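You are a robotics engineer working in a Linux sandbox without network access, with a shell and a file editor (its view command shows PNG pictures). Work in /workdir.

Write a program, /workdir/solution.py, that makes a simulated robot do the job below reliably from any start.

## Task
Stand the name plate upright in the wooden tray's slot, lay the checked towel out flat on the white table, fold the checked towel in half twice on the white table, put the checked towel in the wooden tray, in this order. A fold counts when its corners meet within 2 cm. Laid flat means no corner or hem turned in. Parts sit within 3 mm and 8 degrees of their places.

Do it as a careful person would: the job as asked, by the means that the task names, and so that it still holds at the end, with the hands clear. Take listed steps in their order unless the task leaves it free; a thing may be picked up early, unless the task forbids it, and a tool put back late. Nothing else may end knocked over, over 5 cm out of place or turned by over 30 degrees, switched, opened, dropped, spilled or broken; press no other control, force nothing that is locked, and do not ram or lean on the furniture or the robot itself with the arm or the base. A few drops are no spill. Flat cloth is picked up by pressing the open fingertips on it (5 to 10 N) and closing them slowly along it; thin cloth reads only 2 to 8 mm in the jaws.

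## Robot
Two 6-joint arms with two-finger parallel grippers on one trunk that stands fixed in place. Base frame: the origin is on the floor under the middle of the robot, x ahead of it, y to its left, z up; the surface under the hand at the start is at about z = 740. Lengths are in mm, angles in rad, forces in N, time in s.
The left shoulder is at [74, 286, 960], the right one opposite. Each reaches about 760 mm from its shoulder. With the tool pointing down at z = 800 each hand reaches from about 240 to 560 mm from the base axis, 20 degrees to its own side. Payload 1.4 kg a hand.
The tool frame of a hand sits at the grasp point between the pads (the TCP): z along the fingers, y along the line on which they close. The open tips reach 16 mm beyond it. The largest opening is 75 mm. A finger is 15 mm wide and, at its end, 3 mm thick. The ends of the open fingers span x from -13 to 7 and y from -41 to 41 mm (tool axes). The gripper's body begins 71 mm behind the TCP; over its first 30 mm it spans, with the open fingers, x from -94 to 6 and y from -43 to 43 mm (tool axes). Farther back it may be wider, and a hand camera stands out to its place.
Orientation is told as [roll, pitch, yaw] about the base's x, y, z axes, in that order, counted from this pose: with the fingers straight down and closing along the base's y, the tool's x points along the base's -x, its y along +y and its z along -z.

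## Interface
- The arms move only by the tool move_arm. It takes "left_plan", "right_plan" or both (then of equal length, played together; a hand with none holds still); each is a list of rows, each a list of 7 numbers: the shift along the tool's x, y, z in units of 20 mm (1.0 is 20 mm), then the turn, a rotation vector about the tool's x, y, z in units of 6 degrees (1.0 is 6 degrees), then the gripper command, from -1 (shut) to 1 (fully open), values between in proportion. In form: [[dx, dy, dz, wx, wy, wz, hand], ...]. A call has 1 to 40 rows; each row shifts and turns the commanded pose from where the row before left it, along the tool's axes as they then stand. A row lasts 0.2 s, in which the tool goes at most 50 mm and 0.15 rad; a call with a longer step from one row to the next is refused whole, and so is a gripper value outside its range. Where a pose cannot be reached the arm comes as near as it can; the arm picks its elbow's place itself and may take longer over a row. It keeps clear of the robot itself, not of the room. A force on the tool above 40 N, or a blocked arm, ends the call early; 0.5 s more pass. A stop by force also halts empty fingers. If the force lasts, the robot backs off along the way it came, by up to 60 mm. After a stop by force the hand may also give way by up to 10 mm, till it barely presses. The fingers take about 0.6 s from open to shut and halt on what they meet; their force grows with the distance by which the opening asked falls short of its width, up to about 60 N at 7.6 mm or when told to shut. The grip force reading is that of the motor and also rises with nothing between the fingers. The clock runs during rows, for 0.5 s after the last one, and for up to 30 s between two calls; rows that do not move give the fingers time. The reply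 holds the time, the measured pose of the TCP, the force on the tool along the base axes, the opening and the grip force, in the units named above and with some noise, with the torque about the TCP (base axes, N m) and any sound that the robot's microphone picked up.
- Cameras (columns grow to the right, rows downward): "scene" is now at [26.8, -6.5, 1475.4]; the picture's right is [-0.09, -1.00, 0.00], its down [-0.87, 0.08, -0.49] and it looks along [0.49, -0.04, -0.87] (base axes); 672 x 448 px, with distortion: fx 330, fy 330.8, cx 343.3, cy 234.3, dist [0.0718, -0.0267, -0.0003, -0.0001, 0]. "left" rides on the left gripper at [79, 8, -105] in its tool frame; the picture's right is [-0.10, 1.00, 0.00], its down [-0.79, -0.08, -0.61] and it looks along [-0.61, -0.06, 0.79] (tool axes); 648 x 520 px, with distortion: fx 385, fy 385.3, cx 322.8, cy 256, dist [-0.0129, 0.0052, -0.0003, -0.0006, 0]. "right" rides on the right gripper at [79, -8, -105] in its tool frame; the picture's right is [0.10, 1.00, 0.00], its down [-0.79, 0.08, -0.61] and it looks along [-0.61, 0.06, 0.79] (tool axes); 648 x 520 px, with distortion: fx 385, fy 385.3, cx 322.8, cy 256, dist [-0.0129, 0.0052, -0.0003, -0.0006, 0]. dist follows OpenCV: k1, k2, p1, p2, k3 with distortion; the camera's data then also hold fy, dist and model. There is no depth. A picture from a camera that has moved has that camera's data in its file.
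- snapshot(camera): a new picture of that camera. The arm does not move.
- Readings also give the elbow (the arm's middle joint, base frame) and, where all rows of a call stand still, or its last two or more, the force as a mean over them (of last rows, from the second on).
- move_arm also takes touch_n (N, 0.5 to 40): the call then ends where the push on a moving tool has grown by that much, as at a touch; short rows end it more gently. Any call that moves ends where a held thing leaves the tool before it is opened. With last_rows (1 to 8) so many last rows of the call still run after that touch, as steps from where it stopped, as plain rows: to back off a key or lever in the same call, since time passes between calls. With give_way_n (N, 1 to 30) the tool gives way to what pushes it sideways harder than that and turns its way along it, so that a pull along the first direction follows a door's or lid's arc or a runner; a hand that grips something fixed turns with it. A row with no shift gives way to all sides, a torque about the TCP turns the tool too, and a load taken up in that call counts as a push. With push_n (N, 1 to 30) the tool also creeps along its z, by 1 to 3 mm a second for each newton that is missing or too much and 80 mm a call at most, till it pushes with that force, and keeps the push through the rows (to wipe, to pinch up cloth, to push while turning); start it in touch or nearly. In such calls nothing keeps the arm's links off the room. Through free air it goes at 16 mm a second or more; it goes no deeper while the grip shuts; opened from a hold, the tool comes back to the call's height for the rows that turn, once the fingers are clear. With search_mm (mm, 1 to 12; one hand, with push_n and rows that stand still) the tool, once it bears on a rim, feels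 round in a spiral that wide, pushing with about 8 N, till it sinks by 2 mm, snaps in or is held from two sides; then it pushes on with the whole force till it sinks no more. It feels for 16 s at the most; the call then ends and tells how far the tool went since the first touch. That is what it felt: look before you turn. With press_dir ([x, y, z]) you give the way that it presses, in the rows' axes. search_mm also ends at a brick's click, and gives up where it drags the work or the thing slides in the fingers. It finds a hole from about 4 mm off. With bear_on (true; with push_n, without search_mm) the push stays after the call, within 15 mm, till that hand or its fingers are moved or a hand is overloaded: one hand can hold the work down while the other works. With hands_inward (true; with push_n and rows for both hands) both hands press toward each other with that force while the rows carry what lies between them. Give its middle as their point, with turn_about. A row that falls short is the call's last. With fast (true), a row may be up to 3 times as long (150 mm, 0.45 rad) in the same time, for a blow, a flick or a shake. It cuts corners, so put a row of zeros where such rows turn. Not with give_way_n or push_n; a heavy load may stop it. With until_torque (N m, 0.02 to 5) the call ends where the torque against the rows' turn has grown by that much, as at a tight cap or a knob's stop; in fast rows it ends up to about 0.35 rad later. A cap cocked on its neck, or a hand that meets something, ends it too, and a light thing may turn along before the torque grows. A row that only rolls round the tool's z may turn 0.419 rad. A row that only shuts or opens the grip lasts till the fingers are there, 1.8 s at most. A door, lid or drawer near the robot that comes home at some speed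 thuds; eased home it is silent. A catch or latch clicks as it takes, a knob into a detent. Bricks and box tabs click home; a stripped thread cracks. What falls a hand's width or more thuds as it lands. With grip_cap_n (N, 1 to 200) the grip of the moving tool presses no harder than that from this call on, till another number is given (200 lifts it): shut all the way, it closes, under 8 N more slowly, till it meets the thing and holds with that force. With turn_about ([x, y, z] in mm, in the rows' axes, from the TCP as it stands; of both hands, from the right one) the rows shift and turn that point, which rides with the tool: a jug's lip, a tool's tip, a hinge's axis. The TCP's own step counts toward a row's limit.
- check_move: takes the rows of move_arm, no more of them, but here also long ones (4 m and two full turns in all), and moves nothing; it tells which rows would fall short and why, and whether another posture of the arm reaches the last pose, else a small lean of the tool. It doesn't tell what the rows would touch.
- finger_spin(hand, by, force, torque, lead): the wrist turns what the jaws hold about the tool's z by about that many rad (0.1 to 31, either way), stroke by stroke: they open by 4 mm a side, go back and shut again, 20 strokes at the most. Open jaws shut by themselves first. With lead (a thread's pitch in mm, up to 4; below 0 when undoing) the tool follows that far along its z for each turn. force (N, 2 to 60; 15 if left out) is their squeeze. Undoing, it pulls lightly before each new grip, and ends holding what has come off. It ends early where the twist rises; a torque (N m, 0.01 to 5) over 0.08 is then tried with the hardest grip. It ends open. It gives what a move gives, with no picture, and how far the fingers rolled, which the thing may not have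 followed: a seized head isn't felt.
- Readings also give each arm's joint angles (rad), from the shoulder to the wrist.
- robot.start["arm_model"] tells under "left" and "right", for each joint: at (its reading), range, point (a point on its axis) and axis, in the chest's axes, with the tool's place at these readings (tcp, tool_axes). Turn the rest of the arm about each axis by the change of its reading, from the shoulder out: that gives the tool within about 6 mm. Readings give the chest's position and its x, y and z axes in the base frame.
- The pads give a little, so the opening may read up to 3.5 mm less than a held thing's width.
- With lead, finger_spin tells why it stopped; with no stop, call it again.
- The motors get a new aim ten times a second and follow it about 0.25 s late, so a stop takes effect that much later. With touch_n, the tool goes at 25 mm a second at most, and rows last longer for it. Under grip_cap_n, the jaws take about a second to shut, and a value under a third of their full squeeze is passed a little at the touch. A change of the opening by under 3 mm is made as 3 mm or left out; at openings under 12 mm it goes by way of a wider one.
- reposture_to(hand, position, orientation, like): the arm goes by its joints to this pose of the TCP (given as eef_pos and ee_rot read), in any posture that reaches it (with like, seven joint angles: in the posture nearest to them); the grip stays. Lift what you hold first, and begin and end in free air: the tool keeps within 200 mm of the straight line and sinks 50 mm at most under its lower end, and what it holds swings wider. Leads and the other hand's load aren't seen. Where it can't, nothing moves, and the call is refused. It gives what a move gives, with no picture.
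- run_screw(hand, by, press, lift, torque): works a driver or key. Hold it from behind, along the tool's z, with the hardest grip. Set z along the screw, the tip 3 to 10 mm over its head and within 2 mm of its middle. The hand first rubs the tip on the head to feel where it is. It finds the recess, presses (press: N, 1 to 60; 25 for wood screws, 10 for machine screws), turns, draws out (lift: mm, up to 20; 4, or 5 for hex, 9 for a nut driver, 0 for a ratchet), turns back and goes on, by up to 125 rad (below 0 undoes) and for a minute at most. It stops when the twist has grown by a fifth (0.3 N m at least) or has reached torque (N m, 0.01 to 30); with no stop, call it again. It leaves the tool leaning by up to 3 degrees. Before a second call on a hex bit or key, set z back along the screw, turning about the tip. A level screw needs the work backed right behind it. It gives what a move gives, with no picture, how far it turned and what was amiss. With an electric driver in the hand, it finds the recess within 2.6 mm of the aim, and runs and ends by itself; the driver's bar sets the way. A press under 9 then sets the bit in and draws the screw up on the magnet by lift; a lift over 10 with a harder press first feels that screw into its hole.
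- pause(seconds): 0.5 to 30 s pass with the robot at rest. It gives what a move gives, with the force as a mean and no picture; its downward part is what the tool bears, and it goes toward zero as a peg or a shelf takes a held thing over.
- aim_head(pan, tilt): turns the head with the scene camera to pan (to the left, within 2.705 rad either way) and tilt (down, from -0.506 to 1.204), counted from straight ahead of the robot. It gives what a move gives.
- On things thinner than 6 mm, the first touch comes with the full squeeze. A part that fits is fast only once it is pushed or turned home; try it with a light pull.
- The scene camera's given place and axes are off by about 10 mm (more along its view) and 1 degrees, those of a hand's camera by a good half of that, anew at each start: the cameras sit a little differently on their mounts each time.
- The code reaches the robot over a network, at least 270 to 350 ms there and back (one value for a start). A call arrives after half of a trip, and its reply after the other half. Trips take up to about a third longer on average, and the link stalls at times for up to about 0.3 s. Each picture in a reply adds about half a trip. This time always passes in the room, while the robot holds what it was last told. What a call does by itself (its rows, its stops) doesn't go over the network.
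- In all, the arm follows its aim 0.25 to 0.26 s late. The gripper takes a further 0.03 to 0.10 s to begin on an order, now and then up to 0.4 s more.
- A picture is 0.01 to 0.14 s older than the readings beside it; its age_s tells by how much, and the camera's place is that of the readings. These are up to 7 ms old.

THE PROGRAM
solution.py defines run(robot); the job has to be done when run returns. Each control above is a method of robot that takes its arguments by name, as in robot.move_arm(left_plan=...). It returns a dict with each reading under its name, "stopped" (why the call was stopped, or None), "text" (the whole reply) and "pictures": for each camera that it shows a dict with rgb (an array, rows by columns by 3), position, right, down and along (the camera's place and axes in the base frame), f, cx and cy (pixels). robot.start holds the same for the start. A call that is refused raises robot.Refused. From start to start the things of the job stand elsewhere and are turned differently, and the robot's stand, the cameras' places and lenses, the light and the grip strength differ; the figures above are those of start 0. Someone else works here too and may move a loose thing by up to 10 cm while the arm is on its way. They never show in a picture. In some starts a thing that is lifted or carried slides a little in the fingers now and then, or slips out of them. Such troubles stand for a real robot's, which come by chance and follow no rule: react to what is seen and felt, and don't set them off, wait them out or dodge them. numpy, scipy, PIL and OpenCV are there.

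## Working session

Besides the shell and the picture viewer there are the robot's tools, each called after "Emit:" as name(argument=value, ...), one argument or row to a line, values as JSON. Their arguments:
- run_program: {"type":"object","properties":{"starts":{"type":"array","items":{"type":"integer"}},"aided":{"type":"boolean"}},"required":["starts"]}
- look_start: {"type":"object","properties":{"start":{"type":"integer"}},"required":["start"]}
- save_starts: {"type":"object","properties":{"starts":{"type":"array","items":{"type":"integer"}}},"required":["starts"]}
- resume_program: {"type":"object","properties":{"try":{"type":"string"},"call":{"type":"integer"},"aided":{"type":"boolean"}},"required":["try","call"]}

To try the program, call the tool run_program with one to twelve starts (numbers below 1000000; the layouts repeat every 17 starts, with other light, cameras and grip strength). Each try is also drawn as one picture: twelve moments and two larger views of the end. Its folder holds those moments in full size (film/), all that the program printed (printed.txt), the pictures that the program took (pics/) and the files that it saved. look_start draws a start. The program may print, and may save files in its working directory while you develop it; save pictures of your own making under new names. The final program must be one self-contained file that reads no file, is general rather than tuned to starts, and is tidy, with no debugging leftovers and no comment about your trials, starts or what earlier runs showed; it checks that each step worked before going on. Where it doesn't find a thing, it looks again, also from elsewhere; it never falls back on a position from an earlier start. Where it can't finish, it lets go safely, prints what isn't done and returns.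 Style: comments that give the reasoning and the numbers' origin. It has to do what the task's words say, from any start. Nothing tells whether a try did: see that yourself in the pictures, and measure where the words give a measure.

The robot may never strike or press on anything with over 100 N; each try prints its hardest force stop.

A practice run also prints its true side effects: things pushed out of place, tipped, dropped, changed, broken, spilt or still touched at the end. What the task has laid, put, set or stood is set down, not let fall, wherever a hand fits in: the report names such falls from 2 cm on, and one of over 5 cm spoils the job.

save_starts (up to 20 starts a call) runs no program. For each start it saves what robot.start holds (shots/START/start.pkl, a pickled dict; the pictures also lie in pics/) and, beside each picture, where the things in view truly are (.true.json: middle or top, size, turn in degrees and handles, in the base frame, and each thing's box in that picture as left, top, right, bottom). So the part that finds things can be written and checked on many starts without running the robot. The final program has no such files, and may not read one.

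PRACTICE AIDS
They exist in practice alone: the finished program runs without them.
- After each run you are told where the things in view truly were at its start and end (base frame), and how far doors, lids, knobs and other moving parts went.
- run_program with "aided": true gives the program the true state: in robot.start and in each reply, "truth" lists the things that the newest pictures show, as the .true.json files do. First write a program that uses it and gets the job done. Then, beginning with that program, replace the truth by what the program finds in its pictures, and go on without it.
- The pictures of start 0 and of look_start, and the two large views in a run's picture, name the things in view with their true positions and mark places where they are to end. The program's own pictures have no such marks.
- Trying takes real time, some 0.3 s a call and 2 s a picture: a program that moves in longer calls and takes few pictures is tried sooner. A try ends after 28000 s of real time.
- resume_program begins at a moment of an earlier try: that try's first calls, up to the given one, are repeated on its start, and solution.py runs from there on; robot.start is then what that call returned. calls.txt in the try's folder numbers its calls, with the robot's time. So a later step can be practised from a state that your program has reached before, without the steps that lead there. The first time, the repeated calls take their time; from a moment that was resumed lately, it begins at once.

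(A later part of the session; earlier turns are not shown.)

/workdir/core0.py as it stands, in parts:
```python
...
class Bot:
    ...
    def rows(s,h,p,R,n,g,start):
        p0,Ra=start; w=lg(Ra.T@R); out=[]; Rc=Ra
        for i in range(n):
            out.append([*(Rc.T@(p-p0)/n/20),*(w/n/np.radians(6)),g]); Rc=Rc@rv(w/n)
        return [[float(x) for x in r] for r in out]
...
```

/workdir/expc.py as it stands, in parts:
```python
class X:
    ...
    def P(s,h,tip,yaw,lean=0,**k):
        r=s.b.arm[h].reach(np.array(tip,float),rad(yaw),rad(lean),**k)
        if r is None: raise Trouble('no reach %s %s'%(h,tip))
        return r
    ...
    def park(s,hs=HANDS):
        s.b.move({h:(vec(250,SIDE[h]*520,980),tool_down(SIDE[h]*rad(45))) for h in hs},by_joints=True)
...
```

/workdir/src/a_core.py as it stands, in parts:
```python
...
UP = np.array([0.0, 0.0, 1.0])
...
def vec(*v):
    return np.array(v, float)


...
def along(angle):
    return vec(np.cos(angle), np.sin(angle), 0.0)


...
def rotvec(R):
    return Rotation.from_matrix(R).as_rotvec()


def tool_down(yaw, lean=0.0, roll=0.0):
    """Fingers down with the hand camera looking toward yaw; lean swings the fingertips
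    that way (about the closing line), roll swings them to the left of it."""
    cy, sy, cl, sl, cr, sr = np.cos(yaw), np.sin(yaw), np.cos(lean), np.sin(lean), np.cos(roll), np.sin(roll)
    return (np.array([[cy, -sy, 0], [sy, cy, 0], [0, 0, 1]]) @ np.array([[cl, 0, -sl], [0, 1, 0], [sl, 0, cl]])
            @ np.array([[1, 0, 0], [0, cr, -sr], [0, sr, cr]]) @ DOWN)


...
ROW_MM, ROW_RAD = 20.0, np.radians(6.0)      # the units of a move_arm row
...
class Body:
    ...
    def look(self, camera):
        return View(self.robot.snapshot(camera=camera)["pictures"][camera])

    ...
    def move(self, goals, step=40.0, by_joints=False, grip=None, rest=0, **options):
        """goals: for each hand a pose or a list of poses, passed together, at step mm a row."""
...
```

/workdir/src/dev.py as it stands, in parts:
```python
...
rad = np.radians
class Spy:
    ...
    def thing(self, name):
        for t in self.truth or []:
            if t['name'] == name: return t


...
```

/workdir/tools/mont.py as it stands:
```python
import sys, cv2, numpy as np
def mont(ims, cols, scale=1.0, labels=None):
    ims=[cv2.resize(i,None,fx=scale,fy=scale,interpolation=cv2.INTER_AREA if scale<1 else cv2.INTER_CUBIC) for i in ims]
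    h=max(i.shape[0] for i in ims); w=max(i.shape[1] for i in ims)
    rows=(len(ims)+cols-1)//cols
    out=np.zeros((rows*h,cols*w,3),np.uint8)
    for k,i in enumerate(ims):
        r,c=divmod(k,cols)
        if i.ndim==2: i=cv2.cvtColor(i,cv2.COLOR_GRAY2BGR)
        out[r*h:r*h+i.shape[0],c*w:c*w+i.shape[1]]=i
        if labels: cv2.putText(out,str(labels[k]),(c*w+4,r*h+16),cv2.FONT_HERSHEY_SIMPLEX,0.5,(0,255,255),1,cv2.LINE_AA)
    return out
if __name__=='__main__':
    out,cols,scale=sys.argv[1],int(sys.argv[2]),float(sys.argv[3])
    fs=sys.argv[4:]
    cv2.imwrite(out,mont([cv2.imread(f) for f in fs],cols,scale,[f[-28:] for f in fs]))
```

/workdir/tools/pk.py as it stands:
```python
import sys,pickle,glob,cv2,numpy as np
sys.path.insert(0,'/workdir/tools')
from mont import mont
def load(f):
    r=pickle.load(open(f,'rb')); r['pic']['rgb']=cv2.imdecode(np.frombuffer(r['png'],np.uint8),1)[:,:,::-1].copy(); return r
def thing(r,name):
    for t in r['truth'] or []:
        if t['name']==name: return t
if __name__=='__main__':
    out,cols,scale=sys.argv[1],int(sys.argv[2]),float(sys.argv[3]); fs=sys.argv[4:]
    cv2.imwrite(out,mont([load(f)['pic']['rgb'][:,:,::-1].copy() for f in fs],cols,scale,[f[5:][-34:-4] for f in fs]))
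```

```bash
cd /workdir
cat > exp.py <<'E'
def run(robot):
    x=X(robot); b=x.b; x.robot.v=False
    x.park()
    x.robot.aim_head(pan=0.0,tilt=1.05)
    b.look('scene')
    t=np.array(x.robot.thing('linen tray')['top']); pl=x.robot.thing('name plate') 
    mid=t[1]+320
    b.move({'left':x.P('left',(t[0]-120,mid,900),-20,0)},by_joints=True); b.look('left')
    b.move({'left':x.P('left',(t[0]-50,max(t[1]+230,-150),950),-85,15)},by_joints=True); b.look('left')
    x.park(['left'])
    b.move({'right':x.P('right',(t[0]-120,mid-60,900),10,0)},by_joints=True); b.look('right')
    b.move({'right':x.P('right',(t[0]-130,t[1],950),0,0)},by_joints=True); b.look('right')
    b.move({'right':x.P('right',(t[0]-130,t[1]+30,930),-90,0)},by_joints=True); b.look('right')
    b.move({'right':x.P('right',(max(t[0]-230,240),t[1]+30,930),-80,0)},by_joints=True); b.look('right')
    b.move({'right':x.P('right',(t[0]-154,t[1]-20,830),-90,0)},by_joints=True); b.look('right')
    pl=x.robot.thing('name plate')
    c=np.array(pl['centre']); yaw=pl['yaw']
    if c[0]>225:
        b.move({'right':x.P('right',c+UP*55+along(rad(yaw))*15,yaw,0)},by_joints=True); b.look('right')
    else:
        b.move({'right':x.P('right',(260,c[1],900),-90,0)},by_joints=True); b.look('right')
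        for xx in (230,215,200,185,170):
            p0,R0=b.aim['right']; rows=[]
            for p,R in [(vec(xx,c[1],950),tool_down(rad(-90))),(vec(xx,c[1],785),tool_down(rad(-90)))]:
                rows.append([float(a) for a in np.r_[R0.T@(p-p0)/20,rotvec(R0.T@R)/ROW_RAD,1]]); p0,R0=p,R
            print(xx,c[1],robot.check_move(right_plan=rows)['text'])
E
cat src/a_core.py src/dev.py expc.py exp.py > solution.py
```

```text
(no output)
```

Emit:
run_program(
  starts=[0,11,5,7],
  aided=true,
)

```text
start 0: the program ran to its end; ended at 38 s after 25 calls; force stops 0; side effects: none; picture: runs/010_start0/film.png
truly, at the start (base frame, mm): name plate middle [210.0, -448.0, 768.0], turned -102.0 degrees; checked towel middle [447.0, 238.0, 759.0], its own corners [[408.0, 245.0, 741.0], [339.0, 164.0, 770.0], [445.0, 144.0, 741.0], [608.0, 287.0, 741.0]], 30% lying open; white table top [480.0, -55.0, 740.0], turned -90.0 degrees; linen tray top [470.0, -420.0, 746.0], turned -90.0 degrees; wooden tray middle [461.0, -420.0, 755.0], turned -90.0 degrees
truly, at the end (base frame, mm): name plate middle [210.0, -448.0, 768.0], turned -102.0 degrees; checked towel middle [447.0, 238.0, 759.0], its own corners [[408.0, 245.0, 741.0], [339.0, 164.0, 770.0], [445.0, 144.0, 741.0], [608.0, 287.0, 741.0]], 30% lying open; white table top [480.0, -55.0, 740.0], turned -90.0 degrees; linen tray top [470.0, -420.0, 746.0], turned -90.0 degrees; wooden tray middle [461.0, -420.0, 755.0], turned -90.0 degrees
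230 -448.0 every row is in reach
215 -448.0 every row is in reach
200 -448.0 every row is in reach
185 -448.0 every row is in reach
170 -448.0 every row is in reach

start 11: the program ran to its end; ended at 38 s after 25 calls; force stops 0; side effects: none; picture: runs/010_start11/film.png
truly, at the start (base frame, mm): name plate middle [181.0, -220.0, 768.0], turned -94.0 degrees; checked towel middle [397.0, 388.0, 759.0], its own corners [[358.0, 395.0, 741.0], [289.0, 314.0, 770.0], [395.0, 294.0, 741.0], [558.0, 437.0, 741.0]], 30% lying open; white table top [430.0, 95.0, 740.0], turned -90.0 degrees; linen tray top [420.0, -270.0, 746.0], turned -90.0 degrees; wooden tray middle [411.0, -270.0, 755.0], turned -90.0 degrees
truly, at the end (base frame, mm): name plate middle [181.0, -220.0, 768.0], turned -94.0 degrees; checked towel middle [397.0, 388.0, 759.0], its own corners [[358.0, 395.0, 741.0], [289.0, 314.0, 770.0], [395.0, 294.0, 741.0], [558.0, 437.0, 741.0]], 30% lying open; white table top [430.0, 95.0, 740.0], turned -90.0 degrees; linen tray top [420.0, -270.0, 746.0], turned -90.0 degrees; wooden tray middle [411.0, -270.0, 755.0], turned -90.0 degrees
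230 -220.0 every row is in reach
215 -220.0 right hand would fall short: row 2 (row 2: the arm would meet the robot's body; short by 52.0 mm and 0.0 rad; no clear posture reaches the last pose from here; it does with the tool turned by [0.0, 0.262, 0.0] rad about the base axes)
200 -220.0 right hand would fall short: row 2 (row 2: the arm would meet the robot's body; short by 91.0 mm and 0.0 rad; no clear posture reaches the last pose from here)
185 -220.0 right hand would fall short: row 2 (row 2: the arm would meet the robot's body; short by 138.0 mm and 0.0 rad; no clear posture reaches the last pose from here)
170 -220.0 right hand would fall short: row 2 (row 2: the arm would meet the robot's body; short by 164.0 mm and 0.0 rad; no clear posture reaches the last pose from here)

start 5: the program ran to its end; ended at 37 s after 20 calls; force stops 0; side effects: none; picture: runs/010_start5/film.png
truly, at the start (base frame, mm): name plate middle [238.0, -357.0, 768.0], turned -58.0 degrees; checked towel middle [447.0, 238.0, 759.0], its own corners [[408.0, 245.0, 741.0], [339.0, 164.0, 770.0], [445.0, 144.0, 741.0], [608.0, 287.0, 741.0]], 30% lying open; white table top [480.0, -55.0, 740.0], turned -90.0 degrees; linen tray top [470.0, -420.0, 746.0], turned -90.0 degrees; wooden tray middle [461.0, -420.0, 755.0], turned -90.0 degrees
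truly, at the end (base frame, mm): name plate middle [238.0, -357.0, 768.0], turned -58.0 degrees; checked towel middle [447.0, 238.0, 759.0], its own corners [[408.0, 245.0, 741.0], [339.0, 164.0, 770.0], [445.0, 144.0, 741.0], [608.0, 287.0, 741.0]], 30% lying open; white table top [480.0, -55.0, 740.0], turned -90.0 degrees; linen tray top [470.0, -420.0, 746.0], turned -90.0 degrees; wooden tray middle [461.0, -420.0, 755.0], turned -90.0 degrees

start 7: the program ran to its end; ended at 38 s after 20 calls; force stops 0; side effects: none; picture: runs/010_start7/film.png
truly, at the start (base frame, mm): name plate middle [358.0, -180.0, 768.0], turned -115.0 degrees; checked towel middle [547.0, 388.0, 759.0], its own corners [[508.0, 395.0, 741.0], [439.0, 314.0, 770.0], [545.0, 294.0, 741.0], [708.0, 437.0, 741.0]], 30% lying open; white table top [580.0, 95.0, 740.0], turned -90.0 degrees; linen tray top [570.0, -270.0, 746.0], turned -90.0 degrees; wooden tray middle [561.0, -270.0, 755.0], turned -90.0 degrees
truly, at the end (base frame, mm): name plate middle [358.0, -180.0, 768.0], turned -115.0 degrees; checked towel middle [547.0, 388.0, 759.0], its own corners [[508.0, 395.0, 741.0], [439.0, 314.0, 770.0], [545.0, 294.0, 741.0], [708.0, 437.0, 741.0]], 30% lying open; white table top [580.0, 95.0, 740.0], turned -90.0 degrees; linen tray top [570.0, -270.0, 746.0], turned -90.0 degrees; wooden tray middle [561.0, -270.0, 755.0], turned -90.0 degrees
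```

```bash
cd /workdir; ls runs; python3 tools/pk.py tmp/a.png 5 0.58 runs/*_start11/s*.pkl runs/*_start5/s*.pkl
```

```text
002_start0
003_start0
004_start0
005_start0
006_start0
007_start0
008_start0
009_start0
010_start0
010_start11
010_start5
010_start7
```

View /workdir/tmp/a.png

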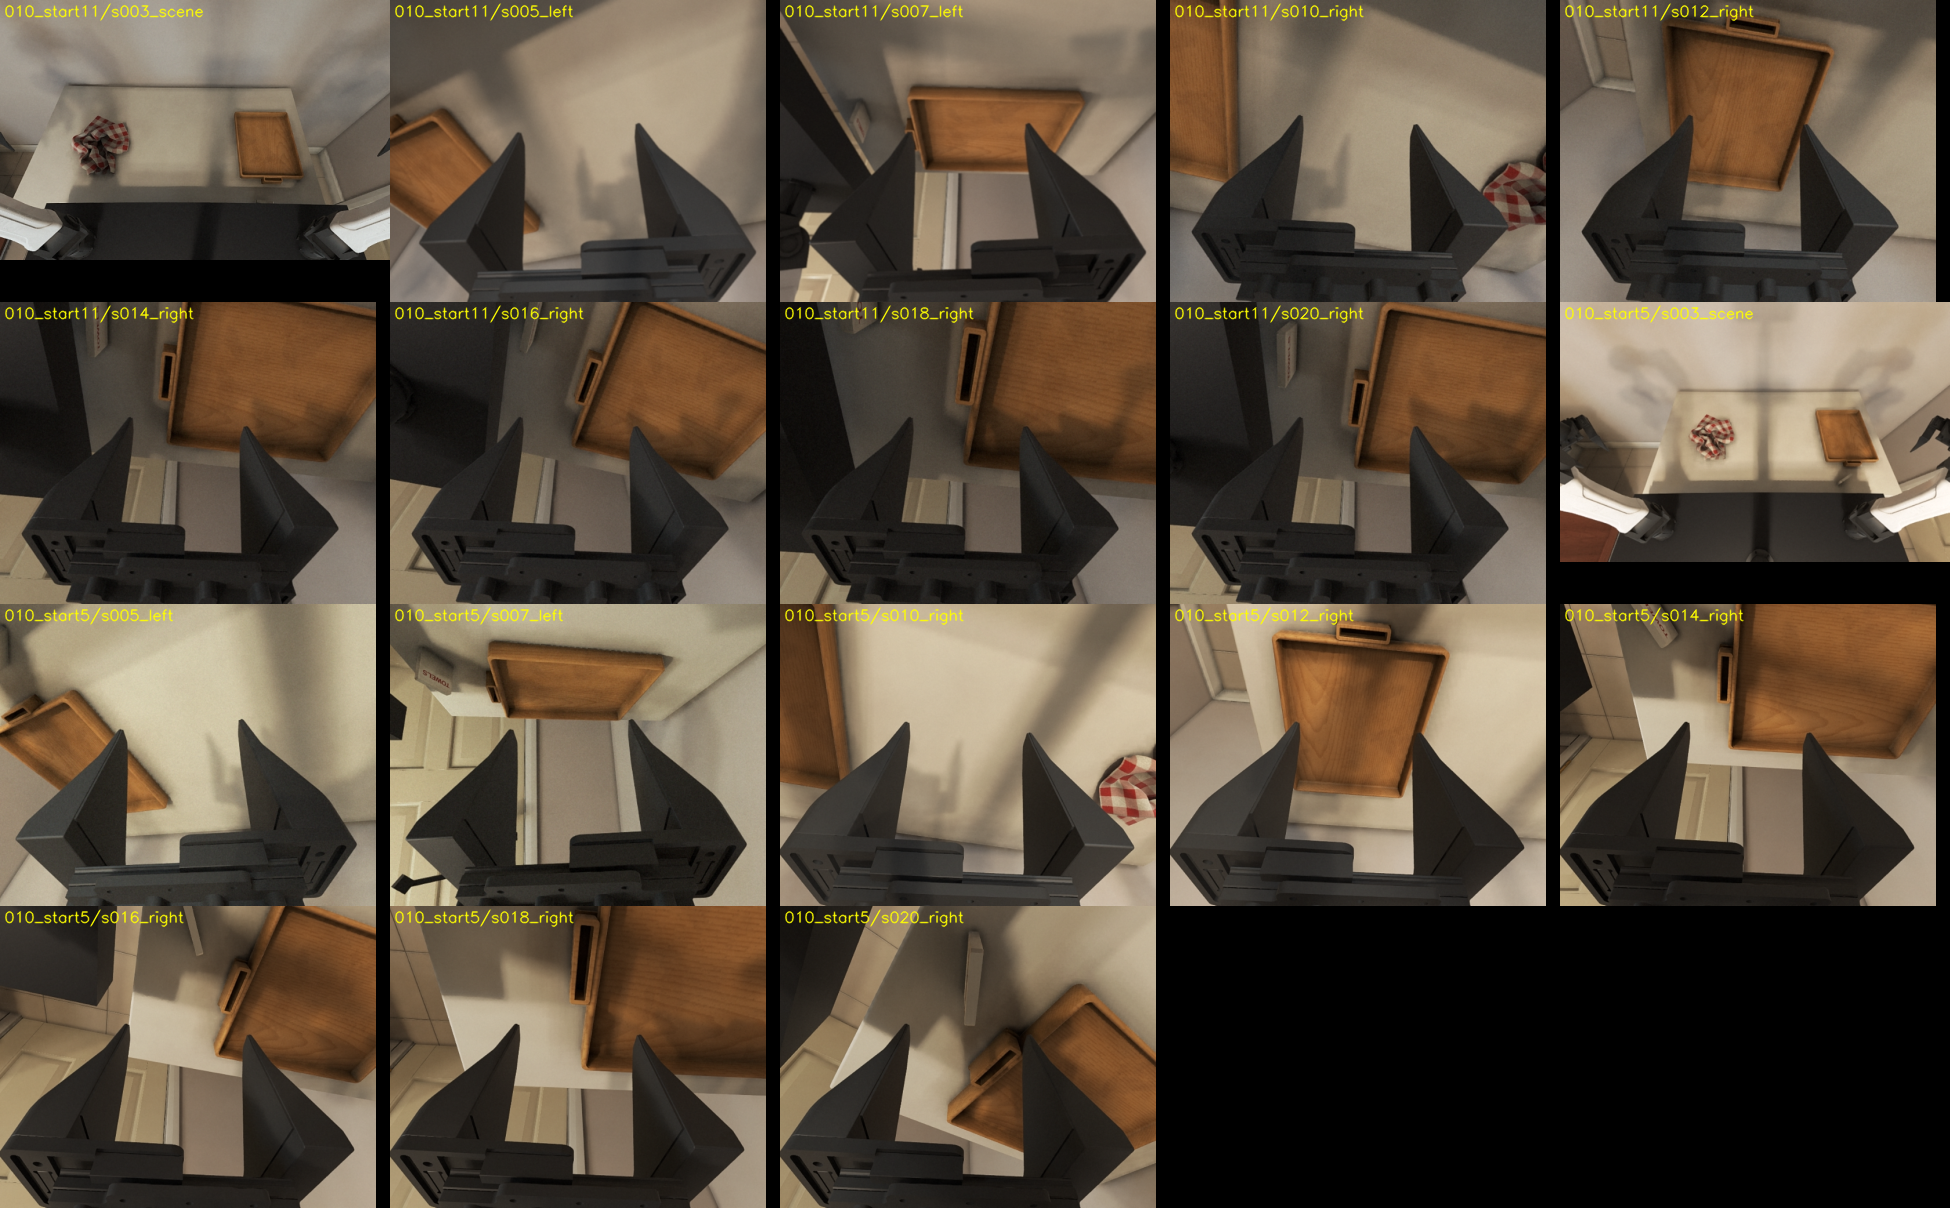

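```bash
cd /workdir
python3 - <<'E'
import sys; sys.path.insert(0,'/workdir/tools')
from pk import *
def crop(f,x,y,w,h,s,gain=1):
    a=load('/workdir/runs/'+f)['pic']['rgb'][y:y+h,x:x+w,::-1].astype(np.float32)*gain
    return cv2.resize(np.clip(a,0,255).astype(np.uint8),None,fx=s,fy=s,interpolation=cv2.INTER_CUBIC)
ims=[crop('010_start5/s018_right.pkl',270,0,130,200,3.5),crop('010_start5/s020_right.pkl',290,20,130,200,3.5,1.5),crop('010_start11/s020_right.pkl',140,0,130,200,3.5,2),crop('010_start7/s020_right.pkl',260,20,130,200,3.5,1.3)]
ims2=[crop('010_start5/s012_right.pkl',260,0,150,100,3),crop('010_start5/s020_right.pkl',300,210,150,120,3),crop('010_start5/s007_left.pkl',30,60,170,120,2.7),crop('010_start0/s020_right.pkl',100,0,220,160,2)]
a=mont(ims,4);b=mont(ims2,4); w=max(a.shape[1],b.shape[1])
pad=lambda a:np.pad(a,((0,0),(0,w-a.shape[1]),(0,0)))
cv2.imwrite('/workdir/tmp/a.png',np.vstack([pad(a),pad(b)]))
E
```

```text
(no output)
```

View /workdir/tmp/a.png

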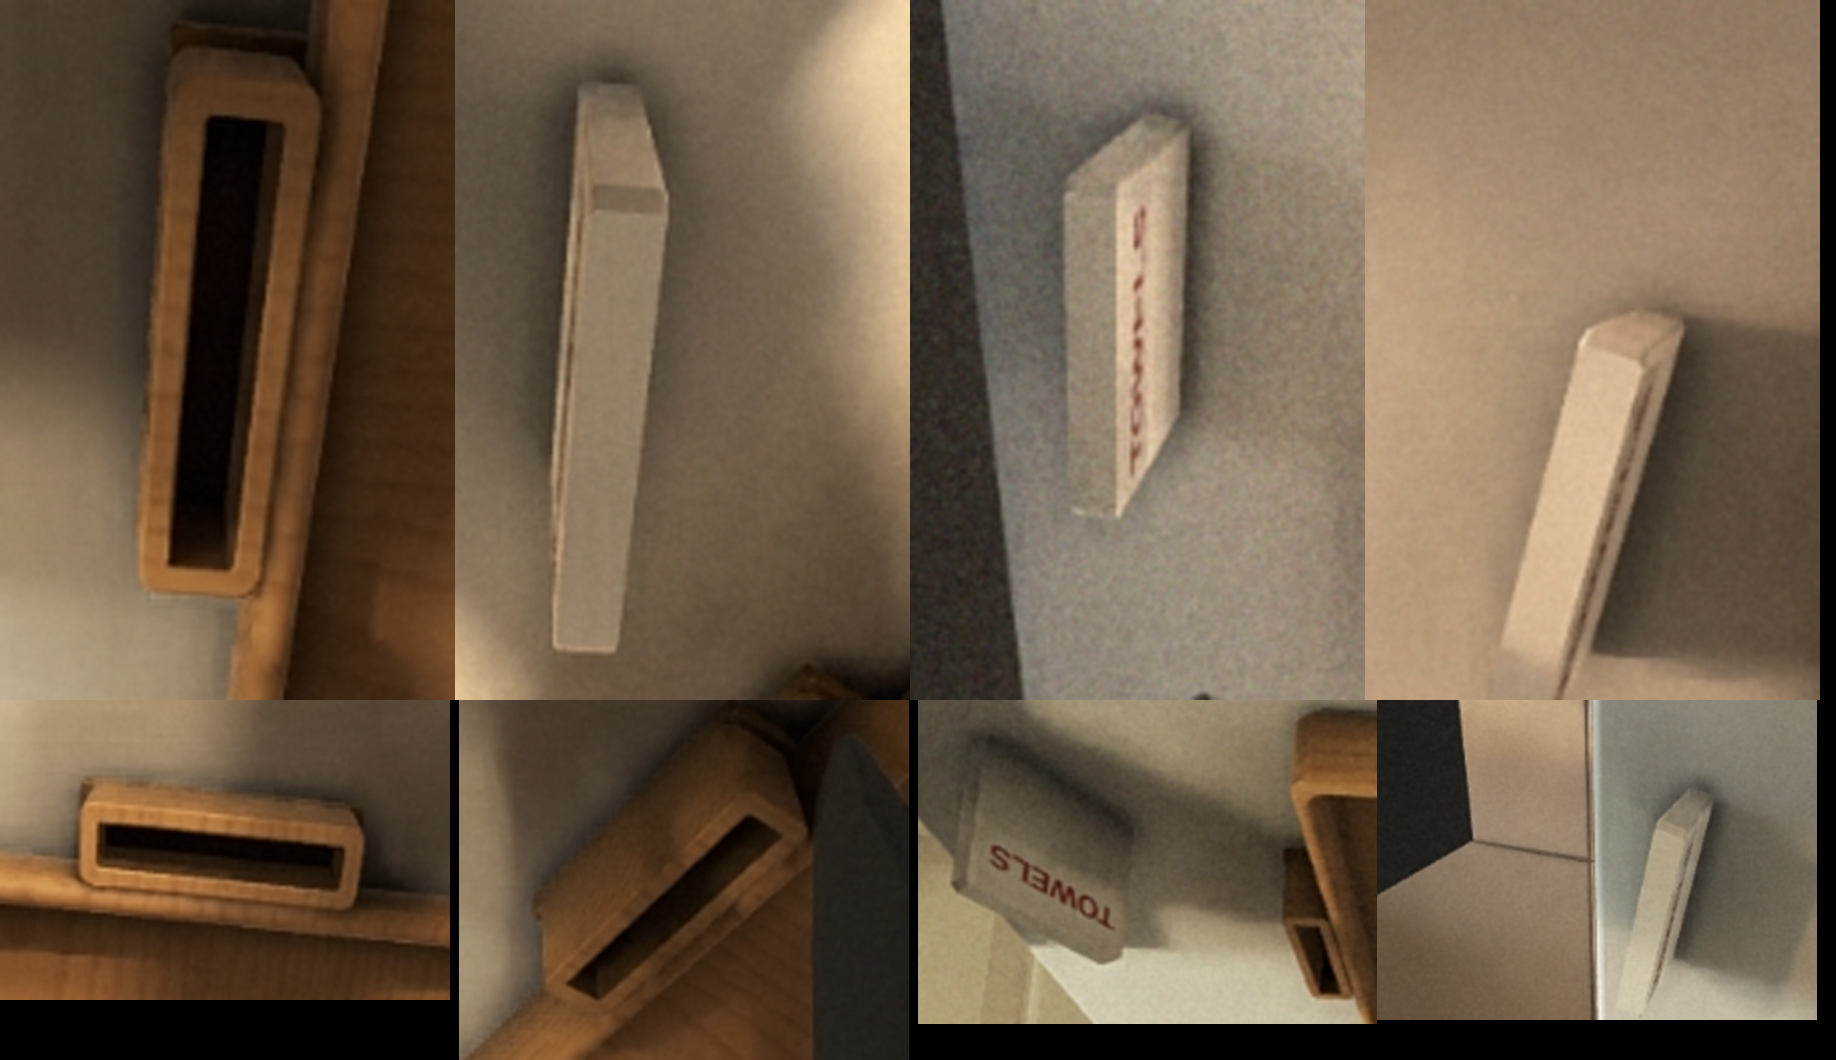

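```bash
cd /workdir && ls -la && ls runs | tail -30 && nproc && free -g
```

```text
total 72
drwxr-xr-x  9 agent agent  4096 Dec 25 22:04 .
drwxr-xr-x 22 root  root   4096 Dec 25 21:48 ..
-rw-r--r--  1 agent agent  2020 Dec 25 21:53 core0.py
-rw-r--r--  1 agent agent  1590 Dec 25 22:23 exp.py
-rw-r--r--  1 agent agent  1873 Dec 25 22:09 expc.py
drwxr-xr-x  2 agent agent  4096 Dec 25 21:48 pics
drwxr-xr-x 14 agent agent  4096 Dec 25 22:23 runs
drwxr-xr-x 19 agent agent  4096 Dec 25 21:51 shots
-rw-r--r--  1 agent agent 18854 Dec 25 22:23 solution.py
drwxr-xr-x  2 agent agent  4096 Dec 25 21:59 src
drwxr-xr-x  3 agent agent  4096 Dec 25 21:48 start0
drwxr-xr-x  2 agent agent  4096 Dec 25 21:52 tmp
drwxr-xr-x  2 agent agent  4096 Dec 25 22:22 tools
002_start0
003_start0
004_start0
005_start0
006_start0
007_start0
008_start0
009_start0
010_start0
010_start11
010_start5
010_start7
2
               total        used        free      shared  buff/cache   available
Mem:               3           0           3           0           0           3
Swap:              0           0           0
```

```bash
cd /workdir && cat src/a_core.py
```

```text
import numpy as np
import cv2
from scipy import ndimage, optimize
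from scipy.spatial.transform import Rotation

HANDS = ("left", "right")
SIDE = {"left": 1.0, "right": -1.0}
OTHER = {"left": "right", "right": "left"}
UP = np.array([0.0, 0.0, 1.0])
TABLE_Z = 740.0                       # given height of the work surface
TIP = 16.0                            # the fingertips reach this far beyond the TCP
DOWN = np.diag([-1.0, 1.0, -1.0])     # tool axes at roll = pitch = yaw = 0


class Trouble(Exception):
    """A step cannot be done."""


# ---------------------------------------------------------------- geometry

def vec(*v):
    return np.array(v, float)


def norm(v):
    return float(np.linalg.norm(v))


def unit(v):
    return np.asarray(v, float) / max(norm(v), 1e-9)


def at_height(p, z):
    return vec(p[0], p[1], z)


def heading(v):
    return float(np.arctan2(v[1], v[0]))


def along(angle):
    return vec(np.cos(angle), np.sin(angle), 0.0)


def wrap(angle, period=2 * np.pi):
    return (angle + period / 2) % period - period / 2


def rot(v):
    return Rotation.from_rotvec(v).as_matrix()


def rotvec(R):
    return Rotation.from_matrix(R).as_rotvec()


def tool_down(yaw, lean=0.0, roll=0.0):
    """Fingers down with the hand camera looking toward yaw; lean swings the fingertips
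    that way (about the closing line), roll swings them to the left of it."""
    cy, sy, cl, sl, cr, sr = np.cos(yaw), np.sin(yaw), np.cos(lean), np.sin(lean), np.cos(roll), np.sin(roll)
    return (np.array([[cy, -sy, 0], [sy, cy, 0], [0, 0, 1]]) @ np.array([[cl, 0, -sl], [0, 1, 0], [sl, 0, cl]])
            @ np.array([[1, 0, 0], [0, cr, -sr], [0, sr, cr]]) @ DOWN)


# ---------------------------------------------------------------- arm kinematics

class Arm:
    """Closed-form kinematics; the lengths and limits are taken from the robot's arm_model.
    Joints here: azimuth, shoulder, elbow, wrist pitch, wrist side tilt, roll."""

    def __init__(self, model, chest):
        point, axis = np.array(model["point"]) + chest, np.array(model["axis"])
        at, limits = np.array(model["at"]), np.array(model["range"])
        self.base = at_height(point[0], point[1][2])
        self.offset = norm(point[1] - self.base)
        self.upper, self.fore = norm(point[3] - point[1]), norm(point[4] - point[3])
        self.crank = at[1] + at[3] - np.arccos((point[4] - point[3])[2] / self.fore)
        wrist = point[6] + axis[6] * ((point[5] - point[6]) @ axis[6])
        self.link = norm(wrist - point[4])
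        self.tcp = np.array(model["tool_axes"]) @ (np.array(model["tcp"]) + chest - wrist)
        self.limits = np.array([[-2.5, 2.5], limits[1], limits[3], limits[4],
                                limits[5] - np.pi / 2, limits[6]])

    def points(self, q):
        """Shoulder, elbow, wrist pitch joint and wrist centre."""
        out = along(q[0])
        pts = [self.base + self.offset * out]
        for length, a in ((self.upper, q[1]), (self.fore, q[1] + q[2] - self.crank),
                          (self.link, q[1] + q[2] + q[3])):
            pts.append(pts[-1] + length * (out * np.sin(a) + UP * np.cos(a)))
        return pts

    def pose(self, q):
        R = rot(UP * q[0]) @ Rotation.from_euler("YXZ", [q[1] + q[2] + q[3], q[4], q[5]]).as_matrix()
        return self.points(q)[3] + R @ self.tcp, R

    def joints(self, p, R):
        """The elbow-up solution, or None beyond the arm's length."""
        w = p - R @ self.tcp - self.base
        azimuth = heading(w)
        c, s = np.cos(azimuth), np.sin(azimuth)
        M = np.array([[c, s, 0], [-s, c, 0], [0, 0, 1]]) @ R
        pitch = np.arctan2(M[0, 2], M[2, 2]) % (2 * np.pi)
        side, roll = -np.arcsin(np.clip(M[1, 2], -1, 1)), np.arctan2(M[1, 0], M[1, 1])
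        r = np.hypot(w[0], w[1]) - self.offset - self.link * np.sin(pitch)
        z = w[2] - self.link * np.cos(pitch)
        bend = (r * r + z * z - self.upper ** 2 - self.fore ** 2) / (2 * self.upper * self.fore)
        if abs(bend) >= 1:
            return None
        bend = np.arccos(bend)
        shoulder = np.arctan2(r, z) - np.arctan2(self.fore * np.sin(bend), self.upper + self.fore * np.cos(bend))
        elbow = bend + self.crank
        return vec(azimuth, shoulder, elbow, pitch - shoulder - elbow, side, roll)

    def margin(self, p, R):
        """Rad left to the nearest joint limit; a nearly straight elbow counts as one."""
        q = self.joints(p, R)
        if q is None:
            return -1.0
        return float(min((q - self.limits[:, 0]).min(), (self.limits[:, 1] - q).min(),
                         q[2] - self.crank - 0.3))

    def reach(self, tip, yaw, lean=0.0, on_table=False, yaw_cost=1.0):
        """The pose with the fingertips at tip that is nearest to the wished yaw and lean.
        On the table both tips must be level, and beyond 38 degrees of lean the camera would touch."""
        leans = np.arange(-10, 39, 4) if on_table else np.arange(-10, 91, 8)
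        rolls = [0] if on_table else np.arange(-60, 61, 10)
        grid = np.radians([(t, l, r) for t in np.arange(-90, 91, 10) for l in leans for r in rolls])
        grid = np.vstack([[0, lean, 0], grid])
        cost = (yaw_cost * grid[:, 0]) ** 2 + (grid[:, 1] - lean) ** 2 + 1.5 * grid[:, 2] ** 2
        for turn, tilt, roll in grid[np.argsort(cost, kind="stable")]:
            R = tool_down(yaw + turn, tilt, roll)
            p = tip - TIP * R[:, 2]
            if self.margin(p, R) > 0.1 and (not on_table or self.margin(p + 60 * UP, R) > 0.05):
                return p, R
        return None


# ---------------------------------------------------------------- cameras

class View:
    """A picture with the pinhole model of its camera (R: right, down, along as columns)."""

    def __init__(self, picture):
        self.rgb = np.ascontiguousarray(picture["rgb"][:, :, :3]).astype(np.uint8)
        self.K = np.array([[picture["f"], 0, picture["cx"]],
                           [0, picture.get("fy", picture["f"]), picture["cy"]], [0, 0, 1.0]])
        self.dist = np.array(picture.get("dist", np.zeros(5)), float)
        axes = np.array([picture["right"], picture["down"], picture["along"]], float).T
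        self.R = Rotation.from_matrix(axes).as_matrix()
        self.p = np.array(picture["position"], float)

    def project(self, points):
        points = np.asarray(points, float)
        c = (points - self.p) @ self.R
        depth = np.maximum(c[..., 2], 1e-3)
        x, y = c[..., 0] / depth, c[..., 1] / depth
        r2 = np.minimum(x * x + y * y, 2.2)       # the lens polynomial holds only within the picture
        k1, k2, p1, p2, k3 = self.dist[:5]
        gain = 1 + r2 * (k1 + r2 * (k2 + r2 * k3))
        u = x * gain + 2 * p1 * x * y + p2 * (r2 + 2 * x * x)
        v = y * gain + p1 * (r2 + 2 * y * y) + 2 * p2 * x * y
        return np.stack([self.K[0, 0] * u + self.K[0, 2], self.K[1, 1] * v + self.K[1, 2]], -1)

    def rays(self, pixels):
        pixels = np.asarray(pixels, float)
        flat = cv2.undistortPoints(pixels.reshape(-1, 1, 2), self.K, self.dist).reshape(-1, 2)
        d = np.c_[flat, np.ones(len(flat))] @ self.R.T
        return (d / np.linalg.norm(d, axis=1, keepdims=True)).reshape(pixels.shape[:-1] + (3,))

    def on_level(self, pixels, z):
        d = self.rays(pixels)
        return self.p + d * ((z - self.p[2]) / np.minimum(d[..., 2], -1e-3))[..., None]


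# ---------------------------------------------------------------- motion

ROW_MM, ROW_RAD = 20.0, np.radians(6.0)      # the units of a move_arm row
OPEN_MM = 75.0


class Body:
    """Moves the arms to poses in the base frame. Rows are relative, so the commanded pose
    (aim) is kept here; it differs from the measured one when a hand presses on something."""

    def __init__(self, robot):
        self.robot, self.now = robot, robot.start
        chest = np.array(self.now["chest position"], float)
        self.arm = {h: Arm(robot.start["arm_model"][h], chest) for h in HANDS}
        self.grip = {h: 1.0 for h in HANDS}
        self.aim = {h: self.pose(h) for h in HANDS}

    def pose(self, hand):
        R = Rotation.from_euler("xyz", self.now[hand + "_ee_rot"]).as_matrix() @ DOWN
        return np.array(self.now[hand + "_eef_pos"], float), R

    def width(self, hand):
        return float(self.now[hand + "_grip_width"])

    def look(self, camera):
        return View(self.robot.snapshot(camera=camera)["pictures"][camera])

    def play(self, paths, **options):
        """paths: for each hand a list of (position, axes, grip), one for each row."""
        count = max(len(path) for path in paths.values())
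        plans = {}
        for hand, path in paths.items():
            p0, R0 = self.aim[hand]
            rows = []
            for p, R, grip in list(path) + [path[-1]] * (count - len(path)):
                row = np.r_[R0.T @ (p - p0) / ROW_MM, rotvec(R0.T @ R) / ROW_RAD, grip]
                rows.append([float(x) for x in row])
                p0, R0 = p, R
            plans[hand] = rows
        for first in range(0, count, 40):
            part = {hand + "_plan": rows[first:first + 40] for hand, rows in plans.items()}
            self.now = self.robot.move_arm(**part, **options)
            for hand in plans:
                self.grip[hand] = part[hand + "_plan"][-1][6]
            if self.now["stopped"]:
                break
        for hand, path in paths.items():
            p, R = self.pose(hand)
            astray = norm(p - path[-1][0]) > 35 or norm(rotvec(R.T @ path[-1][1])) > 0.12
            self.aim[hand] = (p, R) if self.now["stopped"] or astray else path[-1][:2]
        return self.now["stopped"]

    def route(self, hand, start, goal, count, by_joints):
        """count poses from start to goal, on a straight line or evenly in the joints."""
        arm = self.arm[hand]
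        steps = np.arange(1, count + 1) / count
        if by_joints:
            q0, q1 = arm.joints(*start), arm.joints(*goal)
            if q0 is not None and q1 is not None:
                return [arm.pose(q0 + s * (q1 - q0)) for s in steps]
        turn = rotvec(start[1].T @ goal[1])
        return [(start[0] + s * (goal[0] - start[0]), start[1] @ rot(s * turn)) for s in steps]

    def move(self, goals, step=40.0, by_joints=False, grip=None, rest=0, **options):
        """goals: for each hand a pose or a list of poses, passed together, at step mm a row."""
        goals = {h: g if isinstance(g, list) else [g] for h, g in goals.items()}
        last = {h: self.aim[h] for h in goals}
        paths = {h: [] for h in goals}
        for k in range(max(len(g) for g in goals.values())):
            ends = {h: g[min(k, len(g) - 1)] for h, g in goals.items()}
            count = 1
            while True:
                legs = {h: self.route(h, last[h], ends[h], count, by_joints) for h in goals}
                over = max(max(norm(b[0] - a[0]) / step, norm(rotvec(a[1].T @ b[1])) / 0.14)
                           for h, leg in legs.items() for a, b in zip([last[h]] + leg, leg))
                if over <= 1.0:
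                    break
                count = max(count + 1, int(count * over))
            for h, leg in legs.items():
                paths[h] += [(p, R, self.grip[h] if grip is None else grip) for p, R in leg]
            last = ends
        return self.play({h: path + path[-1:] * rest for h, path in paths.items()}, **options)

    def jaws(self, hands, grip, rows=4, rest=2, **options):
        """Brings the fingers to grip over that many rows while the arms stand still."""
        paths = {}
        for hand in hands:
            values = list(np.linspace(self.grip[hand], grip, rows + 1)[1:]) + [grip] * rest
            paths[hand] = [(*self.aim[hand], g) for g in values]
        return self.play(paths, **options)


def opening(mm):
    """The gripper command for that opening."""
    return 2.0 * mm / OPEN_MM - 1.0
```

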